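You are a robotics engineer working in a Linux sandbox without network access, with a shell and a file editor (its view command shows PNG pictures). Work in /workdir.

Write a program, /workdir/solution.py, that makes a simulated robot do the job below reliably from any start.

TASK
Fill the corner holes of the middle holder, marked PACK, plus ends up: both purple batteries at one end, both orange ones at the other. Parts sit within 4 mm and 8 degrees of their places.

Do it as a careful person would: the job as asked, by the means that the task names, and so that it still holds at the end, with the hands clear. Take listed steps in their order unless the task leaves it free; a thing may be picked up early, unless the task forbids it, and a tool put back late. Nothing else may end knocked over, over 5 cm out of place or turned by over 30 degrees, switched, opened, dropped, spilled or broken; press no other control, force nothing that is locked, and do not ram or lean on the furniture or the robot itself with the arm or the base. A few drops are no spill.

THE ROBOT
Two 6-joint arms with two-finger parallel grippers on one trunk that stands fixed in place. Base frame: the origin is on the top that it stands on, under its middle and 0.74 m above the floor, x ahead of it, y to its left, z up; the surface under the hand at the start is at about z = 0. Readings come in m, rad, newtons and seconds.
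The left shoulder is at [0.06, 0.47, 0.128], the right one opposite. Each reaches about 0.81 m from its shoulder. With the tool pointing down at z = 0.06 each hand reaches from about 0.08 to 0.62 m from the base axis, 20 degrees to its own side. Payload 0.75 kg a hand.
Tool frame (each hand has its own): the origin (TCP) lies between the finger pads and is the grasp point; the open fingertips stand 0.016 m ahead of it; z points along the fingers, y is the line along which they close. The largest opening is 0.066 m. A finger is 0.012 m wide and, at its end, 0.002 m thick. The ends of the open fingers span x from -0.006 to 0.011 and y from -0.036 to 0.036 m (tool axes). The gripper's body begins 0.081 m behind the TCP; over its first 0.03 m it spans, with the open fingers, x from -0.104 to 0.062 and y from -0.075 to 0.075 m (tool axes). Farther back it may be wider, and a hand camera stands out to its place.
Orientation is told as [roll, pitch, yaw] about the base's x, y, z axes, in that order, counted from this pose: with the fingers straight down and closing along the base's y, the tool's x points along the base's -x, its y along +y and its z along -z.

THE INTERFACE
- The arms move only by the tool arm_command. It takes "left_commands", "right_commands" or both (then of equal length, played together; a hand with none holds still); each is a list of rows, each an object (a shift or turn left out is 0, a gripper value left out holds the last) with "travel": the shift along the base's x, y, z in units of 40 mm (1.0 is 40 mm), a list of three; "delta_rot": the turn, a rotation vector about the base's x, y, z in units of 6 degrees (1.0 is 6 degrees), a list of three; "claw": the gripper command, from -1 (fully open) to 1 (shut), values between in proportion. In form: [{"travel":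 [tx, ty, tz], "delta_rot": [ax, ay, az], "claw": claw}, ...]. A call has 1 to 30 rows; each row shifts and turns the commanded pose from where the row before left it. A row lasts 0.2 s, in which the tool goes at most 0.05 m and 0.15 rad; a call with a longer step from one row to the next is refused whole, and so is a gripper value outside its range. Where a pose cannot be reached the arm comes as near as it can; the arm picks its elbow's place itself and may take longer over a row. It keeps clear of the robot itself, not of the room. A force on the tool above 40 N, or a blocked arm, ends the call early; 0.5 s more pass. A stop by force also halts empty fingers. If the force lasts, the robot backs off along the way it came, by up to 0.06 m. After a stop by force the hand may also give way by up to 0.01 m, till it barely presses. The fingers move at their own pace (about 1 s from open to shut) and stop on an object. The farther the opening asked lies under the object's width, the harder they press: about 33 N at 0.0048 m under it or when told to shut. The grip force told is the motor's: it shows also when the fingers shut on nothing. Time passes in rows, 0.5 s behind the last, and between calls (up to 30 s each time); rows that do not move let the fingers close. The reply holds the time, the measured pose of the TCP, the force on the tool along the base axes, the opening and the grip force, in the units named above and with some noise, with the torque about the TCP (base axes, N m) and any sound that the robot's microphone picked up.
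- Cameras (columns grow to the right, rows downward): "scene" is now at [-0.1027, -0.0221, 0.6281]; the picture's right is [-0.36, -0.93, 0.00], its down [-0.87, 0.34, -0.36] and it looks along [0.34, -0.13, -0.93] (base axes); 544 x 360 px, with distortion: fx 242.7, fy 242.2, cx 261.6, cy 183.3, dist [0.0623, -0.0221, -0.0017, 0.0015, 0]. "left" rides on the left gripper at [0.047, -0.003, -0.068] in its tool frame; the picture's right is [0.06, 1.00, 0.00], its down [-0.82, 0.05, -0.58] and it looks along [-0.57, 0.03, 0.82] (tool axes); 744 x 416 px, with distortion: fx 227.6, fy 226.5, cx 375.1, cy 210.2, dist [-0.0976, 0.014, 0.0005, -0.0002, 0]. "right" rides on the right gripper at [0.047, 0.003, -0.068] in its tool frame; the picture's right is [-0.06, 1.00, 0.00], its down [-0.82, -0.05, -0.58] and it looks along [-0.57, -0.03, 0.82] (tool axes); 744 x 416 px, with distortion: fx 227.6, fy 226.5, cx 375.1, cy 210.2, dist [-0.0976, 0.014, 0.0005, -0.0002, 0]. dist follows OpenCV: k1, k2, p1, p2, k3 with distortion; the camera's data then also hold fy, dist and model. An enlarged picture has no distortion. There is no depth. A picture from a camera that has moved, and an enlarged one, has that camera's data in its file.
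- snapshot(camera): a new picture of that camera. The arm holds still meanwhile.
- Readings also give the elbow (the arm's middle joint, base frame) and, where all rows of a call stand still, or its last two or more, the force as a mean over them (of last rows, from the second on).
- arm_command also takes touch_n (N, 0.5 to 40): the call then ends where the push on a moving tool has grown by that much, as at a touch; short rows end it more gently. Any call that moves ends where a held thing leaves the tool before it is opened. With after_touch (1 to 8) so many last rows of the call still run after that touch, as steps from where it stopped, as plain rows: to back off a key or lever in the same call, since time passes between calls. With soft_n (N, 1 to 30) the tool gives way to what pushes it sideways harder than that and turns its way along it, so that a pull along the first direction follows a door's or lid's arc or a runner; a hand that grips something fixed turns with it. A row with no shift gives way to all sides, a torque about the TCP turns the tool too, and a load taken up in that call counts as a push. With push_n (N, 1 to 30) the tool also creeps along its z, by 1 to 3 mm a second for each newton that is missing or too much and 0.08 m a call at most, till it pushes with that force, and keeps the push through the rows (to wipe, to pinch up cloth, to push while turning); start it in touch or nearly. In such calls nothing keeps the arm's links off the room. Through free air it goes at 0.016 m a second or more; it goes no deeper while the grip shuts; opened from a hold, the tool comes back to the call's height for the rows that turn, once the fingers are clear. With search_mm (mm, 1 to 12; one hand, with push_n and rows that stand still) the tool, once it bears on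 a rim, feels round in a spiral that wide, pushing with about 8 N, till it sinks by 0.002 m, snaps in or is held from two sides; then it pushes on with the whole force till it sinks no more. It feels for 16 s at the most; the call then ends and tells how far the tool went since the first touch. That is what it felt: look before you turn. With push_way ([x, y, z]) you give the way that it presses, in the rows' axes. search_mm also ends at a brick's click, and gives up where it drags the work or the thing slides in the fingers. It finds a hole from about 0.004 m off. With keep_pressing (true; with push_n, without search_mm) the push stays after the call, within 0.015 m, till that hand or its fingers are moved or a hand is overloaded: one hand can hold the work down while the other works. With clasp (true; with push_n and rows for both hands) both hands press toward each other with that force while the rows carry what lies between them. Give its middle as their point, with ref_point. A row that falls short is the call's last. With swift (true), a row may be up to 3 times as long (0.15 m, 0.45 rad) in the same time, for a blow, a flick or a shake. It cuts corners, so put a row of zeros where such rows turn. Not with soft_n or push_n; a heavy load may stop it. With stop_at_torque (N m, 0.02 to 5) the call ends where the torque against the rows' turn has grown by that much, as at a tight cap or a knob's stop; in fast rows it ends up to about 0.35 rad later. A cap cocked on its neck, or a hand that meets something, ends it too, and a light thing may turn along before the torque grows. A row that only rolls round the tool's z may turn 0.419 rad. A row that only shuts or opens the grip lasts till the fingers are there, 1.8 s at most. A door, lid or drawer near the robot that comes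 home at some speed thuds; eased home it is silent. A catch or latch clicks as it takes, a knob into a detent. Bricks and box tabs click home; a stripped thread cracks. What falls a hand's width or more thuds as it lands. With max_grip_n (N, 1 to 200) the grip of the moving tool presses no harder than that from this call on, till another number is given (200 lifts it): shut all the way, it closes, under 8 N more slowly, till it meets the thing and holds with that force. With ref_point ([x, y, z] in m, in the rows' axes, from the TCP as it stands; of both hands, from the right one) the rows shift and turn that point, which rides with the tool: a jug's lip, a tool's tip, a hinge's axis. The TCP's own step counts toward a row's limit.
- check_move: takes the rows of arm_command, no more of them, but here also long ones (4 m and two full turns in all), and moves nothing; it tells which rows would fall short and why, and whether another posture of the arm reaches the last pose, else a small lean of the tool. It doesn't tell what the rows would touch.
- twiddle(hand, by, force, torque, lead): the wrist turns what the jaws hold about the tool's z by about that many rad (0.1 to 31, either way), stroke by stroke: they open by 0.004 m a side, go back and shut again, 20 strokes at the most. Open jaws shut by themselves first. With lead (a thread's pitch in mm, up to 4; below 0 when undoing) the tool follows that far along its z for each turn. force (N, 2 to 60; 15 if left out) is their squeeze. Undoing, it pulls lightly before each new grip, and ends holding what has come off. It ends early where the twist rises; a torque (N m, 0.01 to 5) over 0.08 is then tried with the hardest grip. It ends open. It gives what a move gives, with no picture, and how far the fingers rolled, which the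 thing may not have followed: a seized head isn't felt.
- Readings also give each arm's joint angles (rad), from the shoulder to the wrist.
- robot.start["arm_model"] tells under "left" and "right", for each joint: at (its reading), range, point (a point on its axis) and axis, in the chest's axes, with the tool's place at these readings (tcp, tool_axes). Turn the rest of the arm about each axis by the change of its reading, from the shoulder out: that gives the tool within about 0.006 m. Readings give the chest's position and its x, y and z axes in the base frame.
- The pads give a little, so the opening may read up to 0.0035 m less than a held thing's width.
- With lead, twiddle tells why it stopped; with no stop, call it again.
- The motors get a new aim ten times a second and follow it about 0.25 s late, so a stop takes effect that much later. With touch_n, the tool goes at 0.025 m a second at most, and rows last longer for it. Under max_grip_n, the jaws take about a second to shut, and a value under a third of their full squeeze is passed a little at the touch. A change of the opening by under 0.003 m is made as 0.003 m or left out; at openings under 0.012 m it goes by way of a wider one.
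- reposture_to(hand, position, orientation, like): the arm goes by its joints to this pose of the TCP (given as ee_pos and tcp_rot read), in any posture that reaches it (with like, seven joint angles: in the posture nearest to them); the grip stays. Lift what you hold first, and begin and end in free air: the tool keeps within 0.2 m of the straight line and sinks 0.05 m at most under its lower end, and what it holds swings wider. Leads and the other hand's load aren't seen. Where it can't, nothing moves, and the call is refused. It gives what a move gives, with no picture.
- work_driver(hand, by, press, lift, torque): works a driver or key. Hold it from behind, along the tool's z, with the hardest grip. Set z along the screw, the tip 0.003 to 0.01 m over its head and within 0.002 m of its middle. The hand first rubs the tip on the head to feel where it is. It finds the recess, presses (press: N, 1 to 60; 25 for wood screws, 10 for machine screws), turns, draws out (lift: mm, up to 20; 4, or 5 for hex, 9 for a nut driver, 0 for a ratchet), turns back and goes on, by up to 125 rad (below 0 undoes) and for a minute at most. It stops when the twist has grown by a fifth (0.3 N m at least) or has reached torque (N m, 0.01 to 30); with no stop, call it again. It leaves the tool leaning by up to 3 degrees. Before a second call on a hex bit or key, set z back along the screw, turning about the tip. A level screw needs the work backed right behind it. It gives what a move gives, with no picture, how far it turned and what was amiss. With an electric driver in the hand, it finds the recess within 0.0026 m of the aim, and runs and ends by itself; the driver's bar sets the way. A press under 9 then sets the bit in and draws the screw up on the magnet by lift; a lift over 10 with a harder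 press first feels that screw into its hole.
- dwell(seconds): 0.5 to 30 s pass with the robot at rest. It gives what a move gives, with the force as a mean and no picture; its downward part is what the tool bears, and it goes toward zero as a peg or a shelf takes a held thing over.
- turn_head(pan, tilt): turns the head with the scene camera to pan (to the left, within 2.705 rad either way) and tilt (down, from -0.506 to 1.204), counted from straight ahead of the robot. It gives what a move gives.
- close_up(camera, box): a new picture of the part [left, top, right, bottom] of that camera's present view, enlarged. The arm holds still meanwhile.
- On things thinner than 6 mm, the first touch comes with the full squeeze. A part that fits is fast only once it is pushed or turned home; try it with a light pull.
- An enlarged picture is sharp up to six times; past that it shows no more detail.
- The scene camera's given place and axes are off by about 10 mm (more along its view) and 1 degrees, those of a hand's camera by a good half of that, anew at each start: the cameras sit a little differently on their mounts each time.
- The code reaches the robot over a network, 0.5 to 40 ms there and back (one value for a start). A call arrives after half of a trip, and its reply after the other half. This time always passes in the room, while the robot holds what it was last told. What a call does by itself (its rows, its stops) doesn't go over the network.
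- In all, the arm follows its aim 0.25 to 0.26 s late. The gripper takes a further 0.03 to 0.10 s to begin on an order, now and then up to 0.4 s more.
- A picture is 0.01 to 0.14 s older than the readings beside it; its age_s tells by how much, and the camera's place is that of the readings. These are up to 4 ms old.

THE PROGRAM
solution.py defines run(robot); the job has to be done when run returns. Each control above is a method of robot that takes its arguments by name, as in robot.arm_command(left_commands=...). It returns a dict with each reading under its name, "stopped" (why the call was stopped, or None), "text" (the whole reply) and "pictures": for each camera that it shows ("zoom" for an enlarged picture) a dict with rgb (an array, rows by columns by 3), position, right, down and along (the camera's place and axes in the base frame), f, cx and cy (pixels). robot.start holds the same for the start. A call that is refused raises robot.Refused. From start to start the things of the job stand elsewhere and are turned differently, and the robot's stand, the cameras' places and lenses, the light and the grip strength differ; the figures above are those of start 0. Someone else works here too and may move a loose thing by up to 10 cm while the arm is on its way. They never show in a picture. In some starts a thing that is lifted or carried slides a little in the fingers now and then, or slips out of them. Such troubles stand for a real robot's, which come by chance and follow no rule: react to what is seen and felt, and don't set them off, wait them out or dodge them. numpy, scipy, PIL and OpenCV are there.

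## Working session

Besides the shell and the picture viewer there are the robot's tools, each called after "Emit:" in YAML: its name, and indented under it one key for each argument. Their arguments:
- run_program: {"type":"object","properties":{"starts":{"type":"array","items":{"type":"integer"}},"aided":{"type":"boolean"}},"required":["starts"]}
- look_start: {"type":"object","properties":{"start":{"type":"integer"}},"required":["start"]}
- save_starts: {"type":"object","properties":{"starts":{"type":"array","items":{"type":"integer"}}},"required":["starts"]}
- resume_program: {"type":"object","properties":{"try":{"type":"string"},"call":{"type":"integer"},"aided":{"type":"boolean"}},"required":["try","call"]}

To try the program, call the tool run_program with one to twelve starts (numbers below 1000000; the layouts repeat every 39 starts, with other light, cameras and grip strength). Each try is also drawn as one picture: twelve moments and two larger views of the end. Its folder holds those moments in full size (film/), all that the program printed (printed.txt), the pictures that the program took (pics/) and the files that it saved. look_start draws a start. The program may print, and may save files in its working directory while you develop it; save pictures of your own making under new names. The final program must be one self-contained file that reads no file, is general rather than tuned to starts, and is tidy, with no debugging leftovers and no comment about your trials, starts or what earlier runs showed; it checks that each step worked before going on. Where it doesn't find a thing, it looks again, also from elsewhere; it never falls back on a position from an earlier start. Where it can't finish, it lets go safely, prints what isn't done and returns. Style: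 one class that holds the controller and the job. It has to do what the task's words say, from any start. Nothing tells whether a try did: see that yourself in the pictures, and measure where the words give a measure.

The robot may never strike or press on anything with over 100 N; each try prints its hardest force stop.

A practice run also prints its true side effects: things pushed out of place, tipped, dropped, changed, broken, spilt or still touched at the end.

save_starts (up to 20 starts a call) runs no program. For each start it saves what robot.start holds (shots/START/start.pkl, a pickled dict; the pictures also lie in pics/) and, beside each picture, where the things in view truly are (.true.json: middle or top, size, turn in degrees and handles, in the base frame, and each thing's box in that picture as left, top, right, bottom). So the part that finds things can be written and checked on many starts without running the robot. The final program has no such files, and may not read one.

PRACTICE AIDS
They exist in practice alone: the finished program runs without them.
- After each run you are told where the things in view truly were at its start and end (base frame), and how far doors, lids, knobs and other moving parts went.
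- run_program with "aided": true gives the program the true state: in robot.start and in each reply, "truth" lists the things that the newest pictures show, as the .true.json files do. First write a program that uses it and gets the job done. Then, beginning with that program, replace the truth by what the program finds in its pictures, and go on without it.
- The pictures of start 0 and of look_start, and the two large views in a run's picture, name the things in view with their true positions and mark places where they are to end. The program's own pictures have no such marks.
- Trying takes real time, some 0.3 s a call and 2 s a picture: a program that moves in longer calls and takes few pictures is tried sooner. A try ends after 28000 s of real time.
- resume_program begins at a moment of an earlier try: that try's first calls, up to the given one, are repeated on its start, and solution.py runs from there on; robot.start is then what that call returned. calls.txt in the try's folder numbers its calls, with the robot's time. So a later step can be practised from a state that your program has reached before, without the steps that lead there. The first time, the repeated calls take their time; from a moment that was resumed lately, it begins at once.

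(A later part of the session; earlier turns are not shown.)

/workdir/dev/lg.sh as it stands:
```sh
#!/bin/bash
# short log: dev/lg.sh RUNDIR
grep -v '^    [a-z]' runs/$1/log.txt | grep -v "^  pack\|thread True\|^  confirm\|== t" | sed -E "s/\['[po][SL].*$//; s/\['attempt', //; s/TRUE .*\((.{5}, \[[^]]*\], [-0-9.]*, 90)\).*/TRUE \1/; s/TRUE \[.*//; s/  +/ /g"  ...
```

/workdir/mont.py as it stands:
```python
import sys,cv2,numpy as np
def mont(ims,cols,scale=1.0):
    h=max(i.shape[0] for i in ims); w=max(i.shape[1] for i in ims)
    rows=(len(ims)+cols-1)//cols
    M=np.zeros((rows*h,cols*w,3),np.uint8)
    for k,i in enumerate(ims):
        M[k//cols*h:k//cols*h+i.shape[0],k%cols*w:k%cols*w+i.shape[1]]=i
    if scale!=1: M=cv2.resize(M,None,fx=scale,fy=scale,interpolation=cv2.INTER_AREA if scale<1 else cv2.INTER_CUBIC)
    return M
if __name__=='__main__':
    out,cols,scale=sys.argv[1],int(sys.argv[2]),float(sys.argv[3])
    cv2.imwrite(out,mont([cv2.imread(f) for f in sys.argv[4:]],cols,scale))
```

Emit:
run_program:
  starts: [13,25,2,4,5,8,9,11]
  aided: true

```text
start 13: the program ran to its end; ended at 1501 s after 1118 calls; force stops 0; side effects: pack cell4 on the floor; picture: runs/027_start13/film.png
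truly, at the start (base frame, m): purple battery middle [0.111, -0.068, 0.056], turned -70.0 degrees; purple battery middle [0.048, -0.22, 0.025], turned -98.0 degrees; orange battery middle [0.3, 0.162, 0.025], turned -43.0 degrees; orange battery middle [0.039, -0.085, 0.025], turned -63.0 degrees; small stock bin middle [0.5, 0.37, 0.035], turned -88.0 degrees; small stock bin middle [0.5, 0.23, 0.035], turned -93.0 degrees; alkaline rack middle [0.11, -0.31, 0.015], turned -90.0 degrees
truly, at the end (base frame, m): purple battery middle [0.128, -0.08, 0.028], turned -62.0 degrees; purple battery middle [0.098, -0.081, 0.028], turned -98.0 degrees; orange battery middle [0.125, -0.019, 0.028], turned -41.0 degrees; small stock bin middle [0.5, 0.37, 0.035], turned -88.0 degrees; alkaline rack middle [0.11, -0.31, 0.015], turned -90.0 degrees; small stock bin middle [0.5, 0.23, 0.035], turned -93.0 degrees; lithium rack middle [0.11, 0.21, 0.015], turned -90.0 degrees
{2: 'way', 3: 'line'}
Not done: PACK still lacks 1 orange.
++[way]!L+L!L!L!L!L!L!L!L!L!L!L!L!L!L!L!L! {'the orange battery slipped out of the fingers': 1, 'found no battery for the holes that are still empty': 16} Fmax 11

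start 25: the program ran to its end; ended at 348 s after 366 calls; force stops 0; side effects: none; picture: runs/027_start25/film.png
truly, at the start (base frame, m): purple battery middle [0.111, 0.032, 0.056], turned -70.0 degrees; purple battery middle [0.031, -0.103, 0.025], turned -167.0 degrees; orange battery middle [0.312, 0.342, 0.025], turned 101.0 degrees; orange battery middle [0.034, 0.228, 0.028], turned 112.0 degrees; small stock bin middle [0.5, 0.47, 0.035], turned -88.0 degrees; small stock bin middle [0.5, 0.33, 0.035], turned -93.0 degrees; alkaline rack middle [0.11, -0.21, 0.015], turned -90.0 degrees
truly, at the end (base frame, m): purple battery middle [0.092, 0.02, 0.028], turned 118.0 degrees; purple battery middle [0.123, 0.02, 0.028], turned -148.0 degrees; orange battery middle [0.122, 0.081, 0.028], turned 101.0 degrees; orange battery middle [0.092, 0.08, 0.028], turned 131.0 degrees; small stock bin middle [0.5, 0.47, 0.035], turned -88.0 degrees; small stock bin middle [0.5, 0.33, 0.035], turned -93.0 degrees; alkaline rack middle [0.11, -0.21, 0.015], turned -90.0 degrees; lithium rack middle [0.007, 0.269, 0.015], turned -103.0 degrees
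{2: 'lift', 0: 'over'}
Done: all four corner holes of PACK hold their batteries, plus ends up.
[over]!++![lift]!!D+!+ {'the purple battery slipped out of the fingers': 2, "the left camera's view does not agree with the arm's readings": 3} Fmax 12

start 2: the program ran to its end; ended at 263 s after 284 calls; force stops 0; side effects: none; picture: runs/027_start2/film.png
truly, at the start (base frame, m): purple battery middle [0.111, -0.068, 0.056], turned -70.0 degrees; purple battery middle [0.211, -0.139, 0.025], turned -169.0 degrees; orange battery middle [0.219, -0.086, 0.025], turned -1.0 degrees; orange battery middle [0.205, 0.045, 0.025], turned 176.0 degrees; small stock bin middle [0.5, 0.23, 0.035], turned -93.0 degrees; pack holder middle [0.11, -0.05, 0.015], turned -90.0 degrees; lithium rack middle [0.11, 0.21, 0.015], turned -90.0 degrees; alkaline rack middle [0.11, -0.31, 0.015], turned -90.0 degrees; small stock bin middle [0.5, 0.37, 0.035], turned -88.0 degrees
truly, at the end (base frame, m): purple battery middle [0.122, -0.087, 0.028], turned -67.0 degrees; purple battery middle [0.092, -0.087, 0.028], turned 145.0 degrees; orange battery middle [0.121, -0.026, 0.028], turned -34.0 degrees; orange battery middle [0.091, -0.027, 0.028], turned -116.0 degrees; small stock bin middle [0.5, 0.37, 0.035], turned -88.0 degrees; alkaline rack middle [0.11, -0.31, 0.015], turned -90.0 degrees; small stock bin middle [0.5, 0.23, 0.035], turned -93.0 degrees; lithium rack middle [0.11, 0.21, 0.015], turned -90.0 degrees
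{3: 'over', 2: 'lift'}
Done: all four corner holes of PACK hold their batteries, plus ends up.
++[lift]D+[over]!+ {'the orange battery slipped out of the fingers': 1} Fmax 12

start 4: the program ran to its end; ended at 299 s after 324 calls; force stops 0; side effects: none; picture: runs/027_start4/film.png
truly, at the start (base frame, m): purple battery middle [0.111, -0.068, 0.056], turned -70.0 degrees; purple battery middle [0.01, -0.19, 0.025], turned 35.0 degrees; orange battery middle [0.089, 0.112, 0.025], turned -171.0 degrees; orange battery middle [0.091, 0.3, 0.025], turned 8.0 degrees; small stock bin middle [0.5, 0.23, 0.035], turned -93.0 degrees; small stock bin middle [0.5, 0.37, 0.035], turned -88.0 degrees; pack holder middle [0.11, -0.05, 0.015], turned -90.0 degrees; lithium rack middle [0.11, 0.21, 0.015], turned -90.0 degrees; alkaline rack middle [0.11, -0.31, 0.015], turned -90.0 degrees
truly, at the end (base frame, m): purple battery middle [0.132, -0.079, 0.028], turned -74.0 degrees; purple battery middle [0.101, -0.079, 0.028], turned -45.0 degrees; orange battery middle [0.099, -0.019, 0.028], turned 101.0 degrees; orange battery middle [0.13, -0.018, 0.028], turned 8.0 degrees; small stock bin middle [0.5, 0.37, 0.035], turned -88.0 degrees; alkaline rack middle [0.11, -0.31, 0.015], turned -90.0 degrees; small stock bin middle [0.5, 0.23, 0.035], turned -93.0 degrees; lithium rack middle [0.11, 0.21, 0.015], turned -90.0 degrees
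{2: 'over', 1: 'line'}
Done: all four corner holes of PACK hold their batteries, plus ends up.
+[line]!+[over]!+D+ {'the purple battery slipped out of the fingers': 1, 'the orange battery slipped out of the fingers': 1} Fmax 11

start 5: the program ran to its end; ended at 370 s after 408 calls; force stops 0; side effects: none; picture: runs/027_start5/film.png
truly, at the start (base frame, m): purple battery middle [0.111, -0.068, 0.056], turned -70.0 degrees; purple battery middle [0.031, -0.143, 0.025], turned -96.0 degrees; orange battery middle [0.122, 0.313, 0.025], turned 141.0 degrees; orange battery middle [0.211, 0.277, 0.028], turned -174.0 degrees; lithium rack middle [0.229, 0.225, 0.015], turned -52.0 degrees; small stock bin middle [0.5, 0.37, 0.035], turned -88.0 degrees; small stock bin middle [0.5, 0.23, 0.035], turned -93.0 degrees; alkaline rack middle [0.11, -0.31, 0.015], turned -90.0 degrees
truly, at the end (base frame, m): purple battery middle [0.089, -0.078, 0.028], turned 102.0 degrees; purple battery middle [0.119, -0.077, 0.028], turned -96.0 degrees; orange battery middle [0.088, -0.018, 0.028], turned 138.0 degrees; orange battery middle [0.119, -0.017, 0.028], turned -101.0 degrees; small stock bin middle [0.5, 0.37, 0.035], turned -88.0 degrees; lithium rack middle [0.229, 0.225, 0.015], turned -52.0 degrees; alkaline rack middle [0.11, -0.31, 0.015], turned -90.0 degrees; small stock bin middle [0.5, 0.23, 0.035], turned -93.0 degrees
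{3: 'way', 0: 'over'}
Done: all four corner holes of PACK hold their batteries, plus ends up.
[over]!+++DD[way]!D+ {'the purple battery slipped out of the fingers': 2} Fmax 16

start 8: the program ran to its end; ended at 388 s after 382 calls; force stops 0; side effects: none; picture: runs/027_start8/film.png
truly, at the start (base frame, m): purple battery middle [0.111, 0.032, 0.056], turned -70.0 degrees; purple battery middle [0.029, -0.269, 0.025], turned 46.0 degrees; orange battery middle [0.037, 0.13, 0.025], turned -106.0 degrees; orange battery middle [0.208, 0.134, 0.025], turned -142.0 degrees; small stock bin middle [0.5, 0.33, 0.035], turned -93.0 degrees; pack holder middle [0.11, 0.05, 0.015], turned -90.0 degrees; alkaline rack middle [0.11, -0.21, 0.015], turned -90.0 degrees; lithium rack middle [0.11, 0.31, 0.015], turned -90.0 degrees; small stock bin middle [0.5, 0.47, 0.035], turned -88.0 degrees
truly, at the end (base frame, m): purple battery middle [0.13, 0.024, 0.028], turned -67.0 degrees; purple battery middle [0.1, 0.023, 0.028], turned -25.0 degrees; orange battery middle [0.098, 0.084, 0.028], turned -81.0 degrees; orange battery middle [0.129, 0.085, 0.028], turned -135.0 degrees; small stock bin middle [0.5, 0.47, 0.035], turned -88.0 degrees; small stock bin middle [0.5, 0.33, 0.035], turned -93.0 degrees; lithium rack middle [0.11, 0.31, 0.015], turned -90.0 degrees; alkaline rack middle [0.11, -0.21, 0.015], turned -90.0 degrees
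{1: 'over', 3: 'line'}
Done: all four corner holes of PACK hold their batteries, plus ends up.
+[over]!++[line]!!DD+ {'the purple battery slipped out of the fingers': 1, 'the orange battery slipped out of the fingers': 1, 'there is no room for the fingers round the orange battery': 1} Fmax 12

start 9: the program ran to its end; ended at 380 s after 410 calls; force stops 0; side effects: none; picture: runs/027_start9/film.png
truly, at the start (base frame, m): purple battery middle [0.111, 0.032, 0.056], turned -70.0 degrees; purple battery middle [0.189, -0.18, 0.025], turned 122.0 degrees; orange battery middle [0.104, 0.213, 0.025], turned -50.0 degrees; orange battery middle [0.008, 0.234, 0.025], turned -7.0 degrees; lithium rack middle [0.11, 0.31, 0.015], turned -90.0 degrees; small stock bin middle [0.5, 0.47, 0.035], turned -88.0 degrees; small stock bin middle [0.5, 0.33, 0.035], turned -93.0 degrees; alkaline rack middle [0.11, -0.21, 0.015], turned -90.0 degrees
truly, at the end (base frame, m): purple battery middle [0.091, 0.02, 0.028], turned -167.0 degrees; purple battery middle [0.121, 0.021, 0.028], turned 119.0 degrees; orange battery middle [0.12, 0.081, 0.028], turned -52.0 degrees; orange battery middle [0.09, 0.081, 0.028], turned -52.0 degrees; small stock bin middle [0.5, 0.47, 0.035], turned -88.0 degrees; small stock bin middle [0.5, 0.33, 0.035], turned -93.0 degrees; lithium rack middle [0.11, 0.31, 0.015], turned -90.0 degrees; alkaline rack middle [0.109, -0.211, 0.015], turned -90.0 degrees
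{2: 'over', 0: 'over'}
Done: all four corner holes of PACK hold their batteries, plus ends up.
[over]!++[over]!D+DD+ {'the purple battery slipped out of the fingers': 1, 'the orange battery slipped out of the fingers': 1} Fmax 17

start 11: the program ran to its end; ended at 456 s after 441 calls; force stops 1, the hardest at 40 N; side effects: none; picture: runs/027_start11/film.png
truly, at the start (base frame, m): purple battery middle [0.111, -0.018, 0.056], turned -70.0 degrees; purple battery middle [0.042, -0.108, 0.025], turned 95.0 degrees; orange battery middle [0.046, 0.185, 0.025], turned -136.0 degrees; orange battery middle [0.042, 0.324, 0.025], turned -1.0 degrees; pack holder middle [0.11, 0.0, 0.015], turned -90.0 degrees; lithium rack middle [0.11, 0.26, 0.015], turned -90.0 degrees; small stock bin middle [0.5, 0.42, 0.035], turned -88.0 degrees; alkaline rack middle [0.11, -0.26, 0.015], turned -90.0 degrees; small stock bin middle [0.5, 0.28, 0.035], turned -93.0 degrees
truly, at the end (base frame, m): purple battery middle [0.011, -0.064, 0.007], turned 107.0 degrees; purple battery middle [0.123, -0.03, 0.028], turned 98.0 degrees; orange battery middle [0.095, 0.031, 0.028], turned -139.0 degrees; orange battery middle [0.125, 0.031, 0.028], turned 55.0 degrees; small stock bin middle [0.5, 0.42, 0.035], turned -88.0 degrees; small stock bin middle [0.5, 0.28, 0.035], turned -93.0 degrees; lithium rack middle [0.11, 0.26, 0.015], turned -90.0 degrees; alkaline rack middle [0.11, -0.26, 0.015], turned -90.0 degrees
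{0: 'line', 3: 'line'}
Not done: PACK still lacks 1 purple.
[line]!+++D[line]!!!!!!!!!!!!!!! {'the purple battery slipped out of the fingers': 2, 'there is no room for the fingers round the purple battery': 13, 'the left arm was stopped: stopped in row 4 (left hand): the force on t': 1} Fmax 13
```

```bash
cd /workdir && dev/lg.sh 027_start11 | cut -c1-200 | sed -n '45,110p'; grep "SETBACK.*stopped" runs/027_start11/log.txt; grep -h "touch" runs/027*/log.txt
```

```text
 set_down [ 292.3 -126.1 77.6] [37. 26. 94. 42. 82. 57.] 25
inspect right pS [ 287.7 -116.7 25.2] 0.89
 found #64 pS [ 288.7 -123.4 25.3] 1.00 lean [ 1.5 -0.3 0. ] dz 1.8 []
 grip (0, 0, 0.0, 0.032, 106)
 sight #65 pS [ 287.6 -123.1 25.3] 0.99 in tool [ 1.8 -2.9 69. ] lean [ 1.5 -0.1 0. ] dz -0.8
 sight #66 pS [ 287.2 -123.4 25.3] 1.00 in tool [ 0. 0.8 50.2] lean [ 1.5 -0.1 0. ] dz -0.8
 sight #67 pS [ 287.2 -123.1 25.3] 0.96 in tool [ 0.4 1.9 22.3] lean [ 1.5 -0.1 0. ] dz -0.5
 held #68 True [ 0. -0. 47.] [ 0.1 -0.1] 0.84 0.0128
DROP line
SETBACK the purple battery slipped out of the fingers #70 'one_round', 'bring', 'insert', 'thread', 'thread', 'line_up', 'line_up', 'steer', 'move', 'follow', 'send', 'se
 TRUE 'pur', [11.0, -64.0, 7.0], 107.0, 90
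inspect right pL [ 24.2 -58.2 7.1] 0.95
 found #72 pL [ 19.3 -68.1 7.1] 0.79 lean [ 0.9 1.4 -0. ] dz -3.5 []
 grip None
 grip None
 grip None
SETBACK there is no room for the fingers round the purple battery #73 'one_round', 'bring', 'stand_up']
 TRUE 'pur', [11.0, -64.0, 7.0], 107.0, 90
inspect right pL [ 24.3 -58.2 7.1] 0.95
 found #75 pL [ 18.4 -68.5 7.1] 0.79 lean [ 0.8 1.8 -0. ] dz -3.6 []
 grip None
 grip None
 grip None
SETBACK there is no room for the fingers round the purple battery #76 'one_round', 'bring', 'stand_up']
 TRUE 'pur', [11.0, -64.0, 7.0], 107.0, 90
inspect left pL [ 24.1 -58.2 7.1] 0.94
 found #78 pL [ 7.7 -60.5 7.1] 0.88 lean [-0.2 2.9 -0. ] dz -8.2 []
 grip None
 grip None
 grip None
SETBACK there is no room for the fingers round the purple battery #79 'one_round', 'bring', 'stand_up']
 TRUE 'pur', [11.0, -64.0, 7.0], 107.0, 90
SETBACK the left arm was stopped: stopped in row 4 (left hand): the force on the tool passed its limit at 40 N (the readings are from after the stop) (hand on the robot's
 TRUE 'pur', [11.0, -64.0, 7.0], 107.0, 90
inspect left pL [ 24.2 -58.1 7.1] 0.95
 found #83 pL [ 9.1 -59.9 7.1] 0.88 lean [-0.2 2.5 -0. ] dz -9.0 []
 grip None
 grip None
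 grip None
SETBACK there is no room for the fingers round the purple battery #84 'one_round', 'bring', 'stand_up']
 TRUE 'pur', [11.0, -64.0, 7.0], 107.0, 90
inspect right pL [ 24.2 -58.2 7.1] 0.95
 found #86 pL [ 16.7 -69.3 7.1] 0.88 lean [ 0.5 2.7 -0. ] dz -2.7 []
 grip None
 grip None
 grip None
SETBACK there is no room for the fingers round the purple battery #87 'one_round', 'bring', 'stand_up']
 TRUE 'pur', [11.0, -64.0, 7.0], 107.0, 90
inspect right pL [ 24.2 -58.2 7.1] 0.95
 found #89 pL [ 17.4 -68.9 7.1] 0.83 lean [ 0.6 2.3 -0. ] dz -2.9 []
 grip None
 grip None
 grip None
SETBACK there is no room for the fingers round the purple battery #90 'one_round', 'bring', 'stand_up']
 TRUE 'pur', [11.0, -64.0, 7.0], 107.0, 90
inspect left pL [ 24.2 -58.2 7.1] 0.95
 found #92 pL [ 8.5 -60.3 7.1] 0.86 lean [-0.2 2.9 -0. ] dz -8.3 []
 grip None
 grip None
 grip None
SETBACK there is no room for the fingers round the purple battery #93 'one_round', 'bring', 'stand_up']
 TRUE 'pur', [11.0, -64.0, 7.0], 107.0, 90
inspect left pL [ 24.2 -58.2 7.1] 0.94
 found #95 pL [ 8.4 -60.2 7.1] 0.89 lean [-0.3 3. -0. ] dz -8.3 []
 grip None
 grip None
SETBACK the left arm was stopped: stopped in row 4 (left hand): the force on the tool passed its limit at 40 N (the readings are from after the stop) (hand on the robot's body); the commanded pose is now the measured one #81 ['attempt', 'one_round', 'survey', 'survey', 'survey', 'park', 'hover', '<genexpr>', 'travel', 'follow', 'send', 'send']
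  touch 15:2.4 12:1.4 9:1.4 6:2.8 4:1.6 1:2.5 -3:0.9 -5:4.3 -5:9.0 -5:2.1
  touch 16:2.7 14:2.0 10:2.2 7:2.5 4:2.0 0:4.4 -0:11.5 0:1.1
  touch 19:2.6 14:1.8 13:1.6 10:1.7 8:1.4 4:2.3 -1:1.8 -3:2.8 -3:7.9 -3:-0.1
  touch 21:2.4 18:2.7 16:3.0 13:1.0 10:1.7 7:2.2 3:2.3 1:3.3 1:9.1 1:-3.9
  touch 20:2.9 17:2.0 14:2.7 11:2.1 8:2.5 4:2.5 2:3.1 -1:6.8 -1:16.0 -1:10.6
  touch 19:1.8 16:2.0 13:2.6 10:2.9 8:2.0 5:1.9 2:2.6 -1:1.9 -4:2.4 -8:1.5 -10:2.7 -13:3.3 -13:6.0 -13:9.7 -13:0.5
  touch 20:2.6 16:2.5 13:1.5 10:3.0 7:2.4 3:2.6 0:2.1 -2:1.0 -5:2.2 -7:4.6 -7:8.4 -7:3.3
  touch 13:2.1 11:1.9 8:3.3 6:2.0 3:2.9 -0:3.8 -1:8.5 -1:5.4
  touch 16:2.5 13:2.3 10:2.3 7:2.8 4:2.0 0:2.1 -2:2.2 -5:2.3 -7:2.2 -10:1.8 -11:5.9 -12:11.3 -12:2.3
  touch 17:2.3 15:1.6 12:3.0 9:2.2 6:1.6 2:0.7 -0:1.9 -3:3.4 -3:8.3 -2:1.0
  touch 14:2.1 12:2.3 9:2.8 6:2.1 3:2.1 0:5.0 -1:9.9 -1:7.8
  touch 16:2.3 14:2.1 11:2.6 9:1.4 6:1.5 3:1.7 1:2.9 -3:1.7 -5:3.0 -8:3.5 -8:9.2 -7:0.8
```

```bash
cd /workdir && dev/lg.sh 027_start25 | cut -c1-200 | sed -n '1,70p'
```

```text
PLAN {2: 'lift', 0: 'over'}
inspect left pS [121.1 37.1 55.3] 0.71
 found #1 pS [118. 36. 55.3] 1.00 lean [-0.2 -1.3 0. ] dz 1.7 
 grip (0, 0, 0.0, 0.032, 32)
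 sight #2 pS [116.2 36.1 55.3] 0.99 in tool [ 1.8 4.1 66.5] lean [-0.2 -1. 0. ] dz -1.2
 sight #3 pS [116.5 36.2 55.3] 0.96 in tool [ 0.3 1.6 50. ] lean [-0.3 -1. 0. ] dz -0.9
 sight #4 pS [116.8 36.3 55.3] 0.82 in tool [-0.1 -1.2 22.3] lean [-0.2 -1. 0. ] dz -0.8
 held #5 True [ 0. -0.2 47. ] [-0.1 0.7] 0.81 0.0129
DROP over
SETBACK the purple battery slipped out of the fingers #7 'one_round', 'bring', 'insert', 'carry_over', 'carry_over', 'travel', 'follow', 'send', 'send']
 TRUE 'pur', [186.0, 37.0, 7.0], -93.0, 90
inspect right pS [ 40.1 -97.7 25.2] 1.00
 found #9 pS [ 36.4 -108.4 25.3] 0.91 lean [ 1.4 -1.4 0. ] dz -0.2 
 grip (345, 0, 0.0, 0.032, 26)
 sight #10 pS [ 36. -108.9 25.3] 1.00 in tool [ 0.5 -1. 70.2] lean [ 1. -1.5 0. ] dz -0.8
 sight #11 pS [ 36.2 -109.1 25.3] 1.00 in tool [ 0.5 -1.1 50.1] lean [ 1. -1.4 0. ] dz -0.5
 sight #12 pS [ 36.1 -109. 25.3] 0.88 in tool [-0.1 0.4 22.5] lean [ 1. -1.3 0. ] dz -0.4
 held #13 True [-0.7 -0.1 46.3] [0.2 0.3] 0.81 0.0129
 TRUE 'pur', [186.0, 37.0, 7.0], -93.0, 90
inspect left oS [324.8 348.5 25.2] 0.96
 found #24 oS [316.1 342.7 25.2] 0.90 lean [ 0.9 -1.5 -0. ] dz 1.3 
 grip (0, 0, 0.0, 0.032, 51)
 sight #25 oS [315.5 343.6 25.2] 0.88 in tool [-0.8 0.8 66.2] lean [ 0.9 -1.6 -0. ] dz -0.3
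 sight #26 oS [315.4 343.2 25.2] 0.84 in tool [ 0.5 -1.5 50.7] lean [ 0.9 -1.4 -0. ] dz -0.7
 sight #27 oS [315.7 343.7 25.2] 0.84 in tool [-0.4 -0.1 23. ] lean [ 0.8 -1.6 -0. ] dz -0.5
 held #28 True [-0.5 0.2 47.1] [-0.1 0.1] 0.84 0.0129
 TRUE 'pur', [186.0, 37.0, 7.0], -93.0, 90
inspect left oS [ 46.2 235.3 25.2] 0.82
 found #38 oS [ 30.5 232.1 25.2] 0.86 lean [0.1 5.3 0. ] dz -1.4 
 grip (345, 0, 0.0, 0.032, 6)
SETBACK the left camera's view does not agree with the arm's readings #39 'one_round', 'bring', 'take', 'sight', 'sight', 'adopt', 'adopt']
 TRUE 'pur', [186.0, 37.0, 7.0], -93.0, 90
inspect left pL [195.5 42.4 7.1] 0.97
 found #41 pL [187.2 39.9 7.1] 0.78 lean [-0.2 1. 0. ] dz 2.9 
 grip (0, 45, 0.003, 0.032, 23)
 sight #42 pL [188.1 40.4 7.1] 0.96 in tool [17.8 -3.1 49.5] lean [-0.2 -1. 0. ] dz -4.2
 sight #43 pL [188.8 40.2 7.1] 0.93 in tool [15.7 1.2 36.9] lean [-0.2 -0.8 0. ] dz -4.6
 sight #44 pL [188.8 38.9 7.1] 0.69 in tool [-2.2 1.3 16.9] lean [-0.2 -0.8 0. ] dz -4.7
DROP lift
SETBACK the purple battery slipped out of the fingers #45 'one_round', 'bring', 'stand_up', 'grasp', 'rise', 'rise', 'move', 'follow', 'send', 'send']
 TRUE 'pur', [185.0, 37.0, 7.0], -94.0, 90
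inspect left oS [ 46.3 235.6 25.2] 0.80
 found #47 oS [ 31.3 231.8 25.2] 0.91 lean [0.1 4.8 0. ] dz 0.1 
 grip (345, 0, 0.0, 0.032, 6)
SETBACK the left camera's view does not agree with the arm's readings #48 'one_round', 'bring', 'take', 'sight', 'sight', 'adopt', 'adopt']
 TRUE 'pur', [185.0, 37.0, 7.0], -94.0, 90
inspect left pL [194.5 42. 7.1] 0.97
 found #50 pL [189.7 40.2 7.1] 0.64 lean [-0.2 -1.1 0. ] dz -3.6 
 grip (0, 45, 0.003, 0.032, 23)
 sight #51 pL [187.3 41.4 7.1] 0.98 in tool [23.5 -2.5 54.4] lean [-0.2 -0.9 0. ] dz -4.1
 sight #52 pL [187.8 40.8 7.1] 0.88 in tool [14.8 1.4 38.5] lean [-0.1 -0.7 0. ] dz -4.3
 sight #53 pL [187.5 39.4 7.1] 0.69 in tool [-3. 1.4 16.1] lean [-0.1 -0.9 0. ] dz -4.4
 held #54 True [-22.1 0.1 34.4] [40.5 0.4] 0.87 0.0129
 touch 19:2.6 14:1.8 13:1.6 10:1.7 8:1.4 4:2.3 -1:1.8 -3:2.8 -3:7.9 -3:-0.1
 set_down [316.3 128.3 77. ] [35. 28. 91. 43. 83. 57.] 24
inspect left pL [326.1 128.9 7.1] 0.89
 found #56 pS [309.8 122.8 25.3] 0.91 lean [ 0.3 -1.3 -0. ] dz 0.8 
 grip (0, 0, 0.0, 0.032, 106)
 sight #57 pS [309.2 123.9 25.3] 1.00 in tool [ 1.3 3. 67.1] lean [ 0.2 -1.5 -0. ] dz -0.7
 sight #58 pS [309.5 124. 25.3] 1.00 in tool [ 0.7 -0.8 51.4] lean [ 0.2 -1.3 -0. ] dz -1.1
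 sight #59 pS [309.6 124. 25.3] 0.97 in tool [ 0.4 -0.8 23.3] lean [ 0.2 -1.3 -0. ] dz -1.0
 held #60 True [-0. -0.3 47.8] [0.2 0.9] 0.86 0.0129
inspect left oS [ 45.8 235.2 25.2] 0.83
 found #71 oS [ 30.1 231.9 25.2] 0.88 lean [0.1 5.5 0. ] dz -1.2 []
 grip (345, 0, 0.0, 0.032, 6)
SETBACK the left camera's view does not agree with the arm's readings #72 'one_round', 'bring', 'take', 'sight', 'sight', 'adopt', 'adopt']
inspect left oS [ 46.2 235.4 25.2] 0.83
 found #74 oS [ 31.2 232.3 25.2] 0.85 lean [0.4 4.8 0. ] dz -1.7 []
 grip (345, 0, 0.0, 0.032, 6)
 sight #75 oS [ 39.3 231.3 25.2] 0.64 in tool [-4.5 4.9 69.9] lean [-0.8 1.6 -0. ] dz -0.8
```

```bash
cd /workdir && python3 mont.py /tmp/m.png 3 0.6 runs/027_start25/dbg_03[89].jpg runs/027_start25/dbg_075.jpg runs/027_start11/dbg_07[28].jpg runs/027_start11/dbg_080.jpg; grep -n -A3 "#79" runs/027_start11/log.txt | cut -c1-250; ls runs/027_start11/film
```

```text
122:SETBACK there is no room for the fingers round the purple battery #79 ['attempt', 'one_round', 'bring', 'stand_up']
123-== t 303 survey #80 [([111.2, -2.7], 85), ([126.5, 255.0], 90), ([117.5, -249.0], 90)] [] 137 {0, 4, 5}
124-   TRUE [('pur', [11.0, -64.0, 7.0], 107.0, 90), ('pur', [123.0, -30.0, 28.0], 98.0, 0), ('ora', [95.0, 31.0, 28.0], -139.0, 0), ('ora', [125.0, 31.0, 28.0], 55.0, 0), ('pac', [109.0, 1.0, 15.0], -91.0, 0)]
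125-SETBACK the left arm was stopped: stopped in row 4 (left hand): the force on the tool passed its limit at 40 N (the readings are from after the stop) (hand on the robot's body); the commanded pose is now the measured one #81 ['attempt', 'one_roun
00_0s.png
01_29s.png
02_58s.png
03_73s.png
04_98s.png
05_127s.png
06_158s.png
07_203s.png
08_256s.png
09_302s.png
10_383s.png
11_456s.png
```

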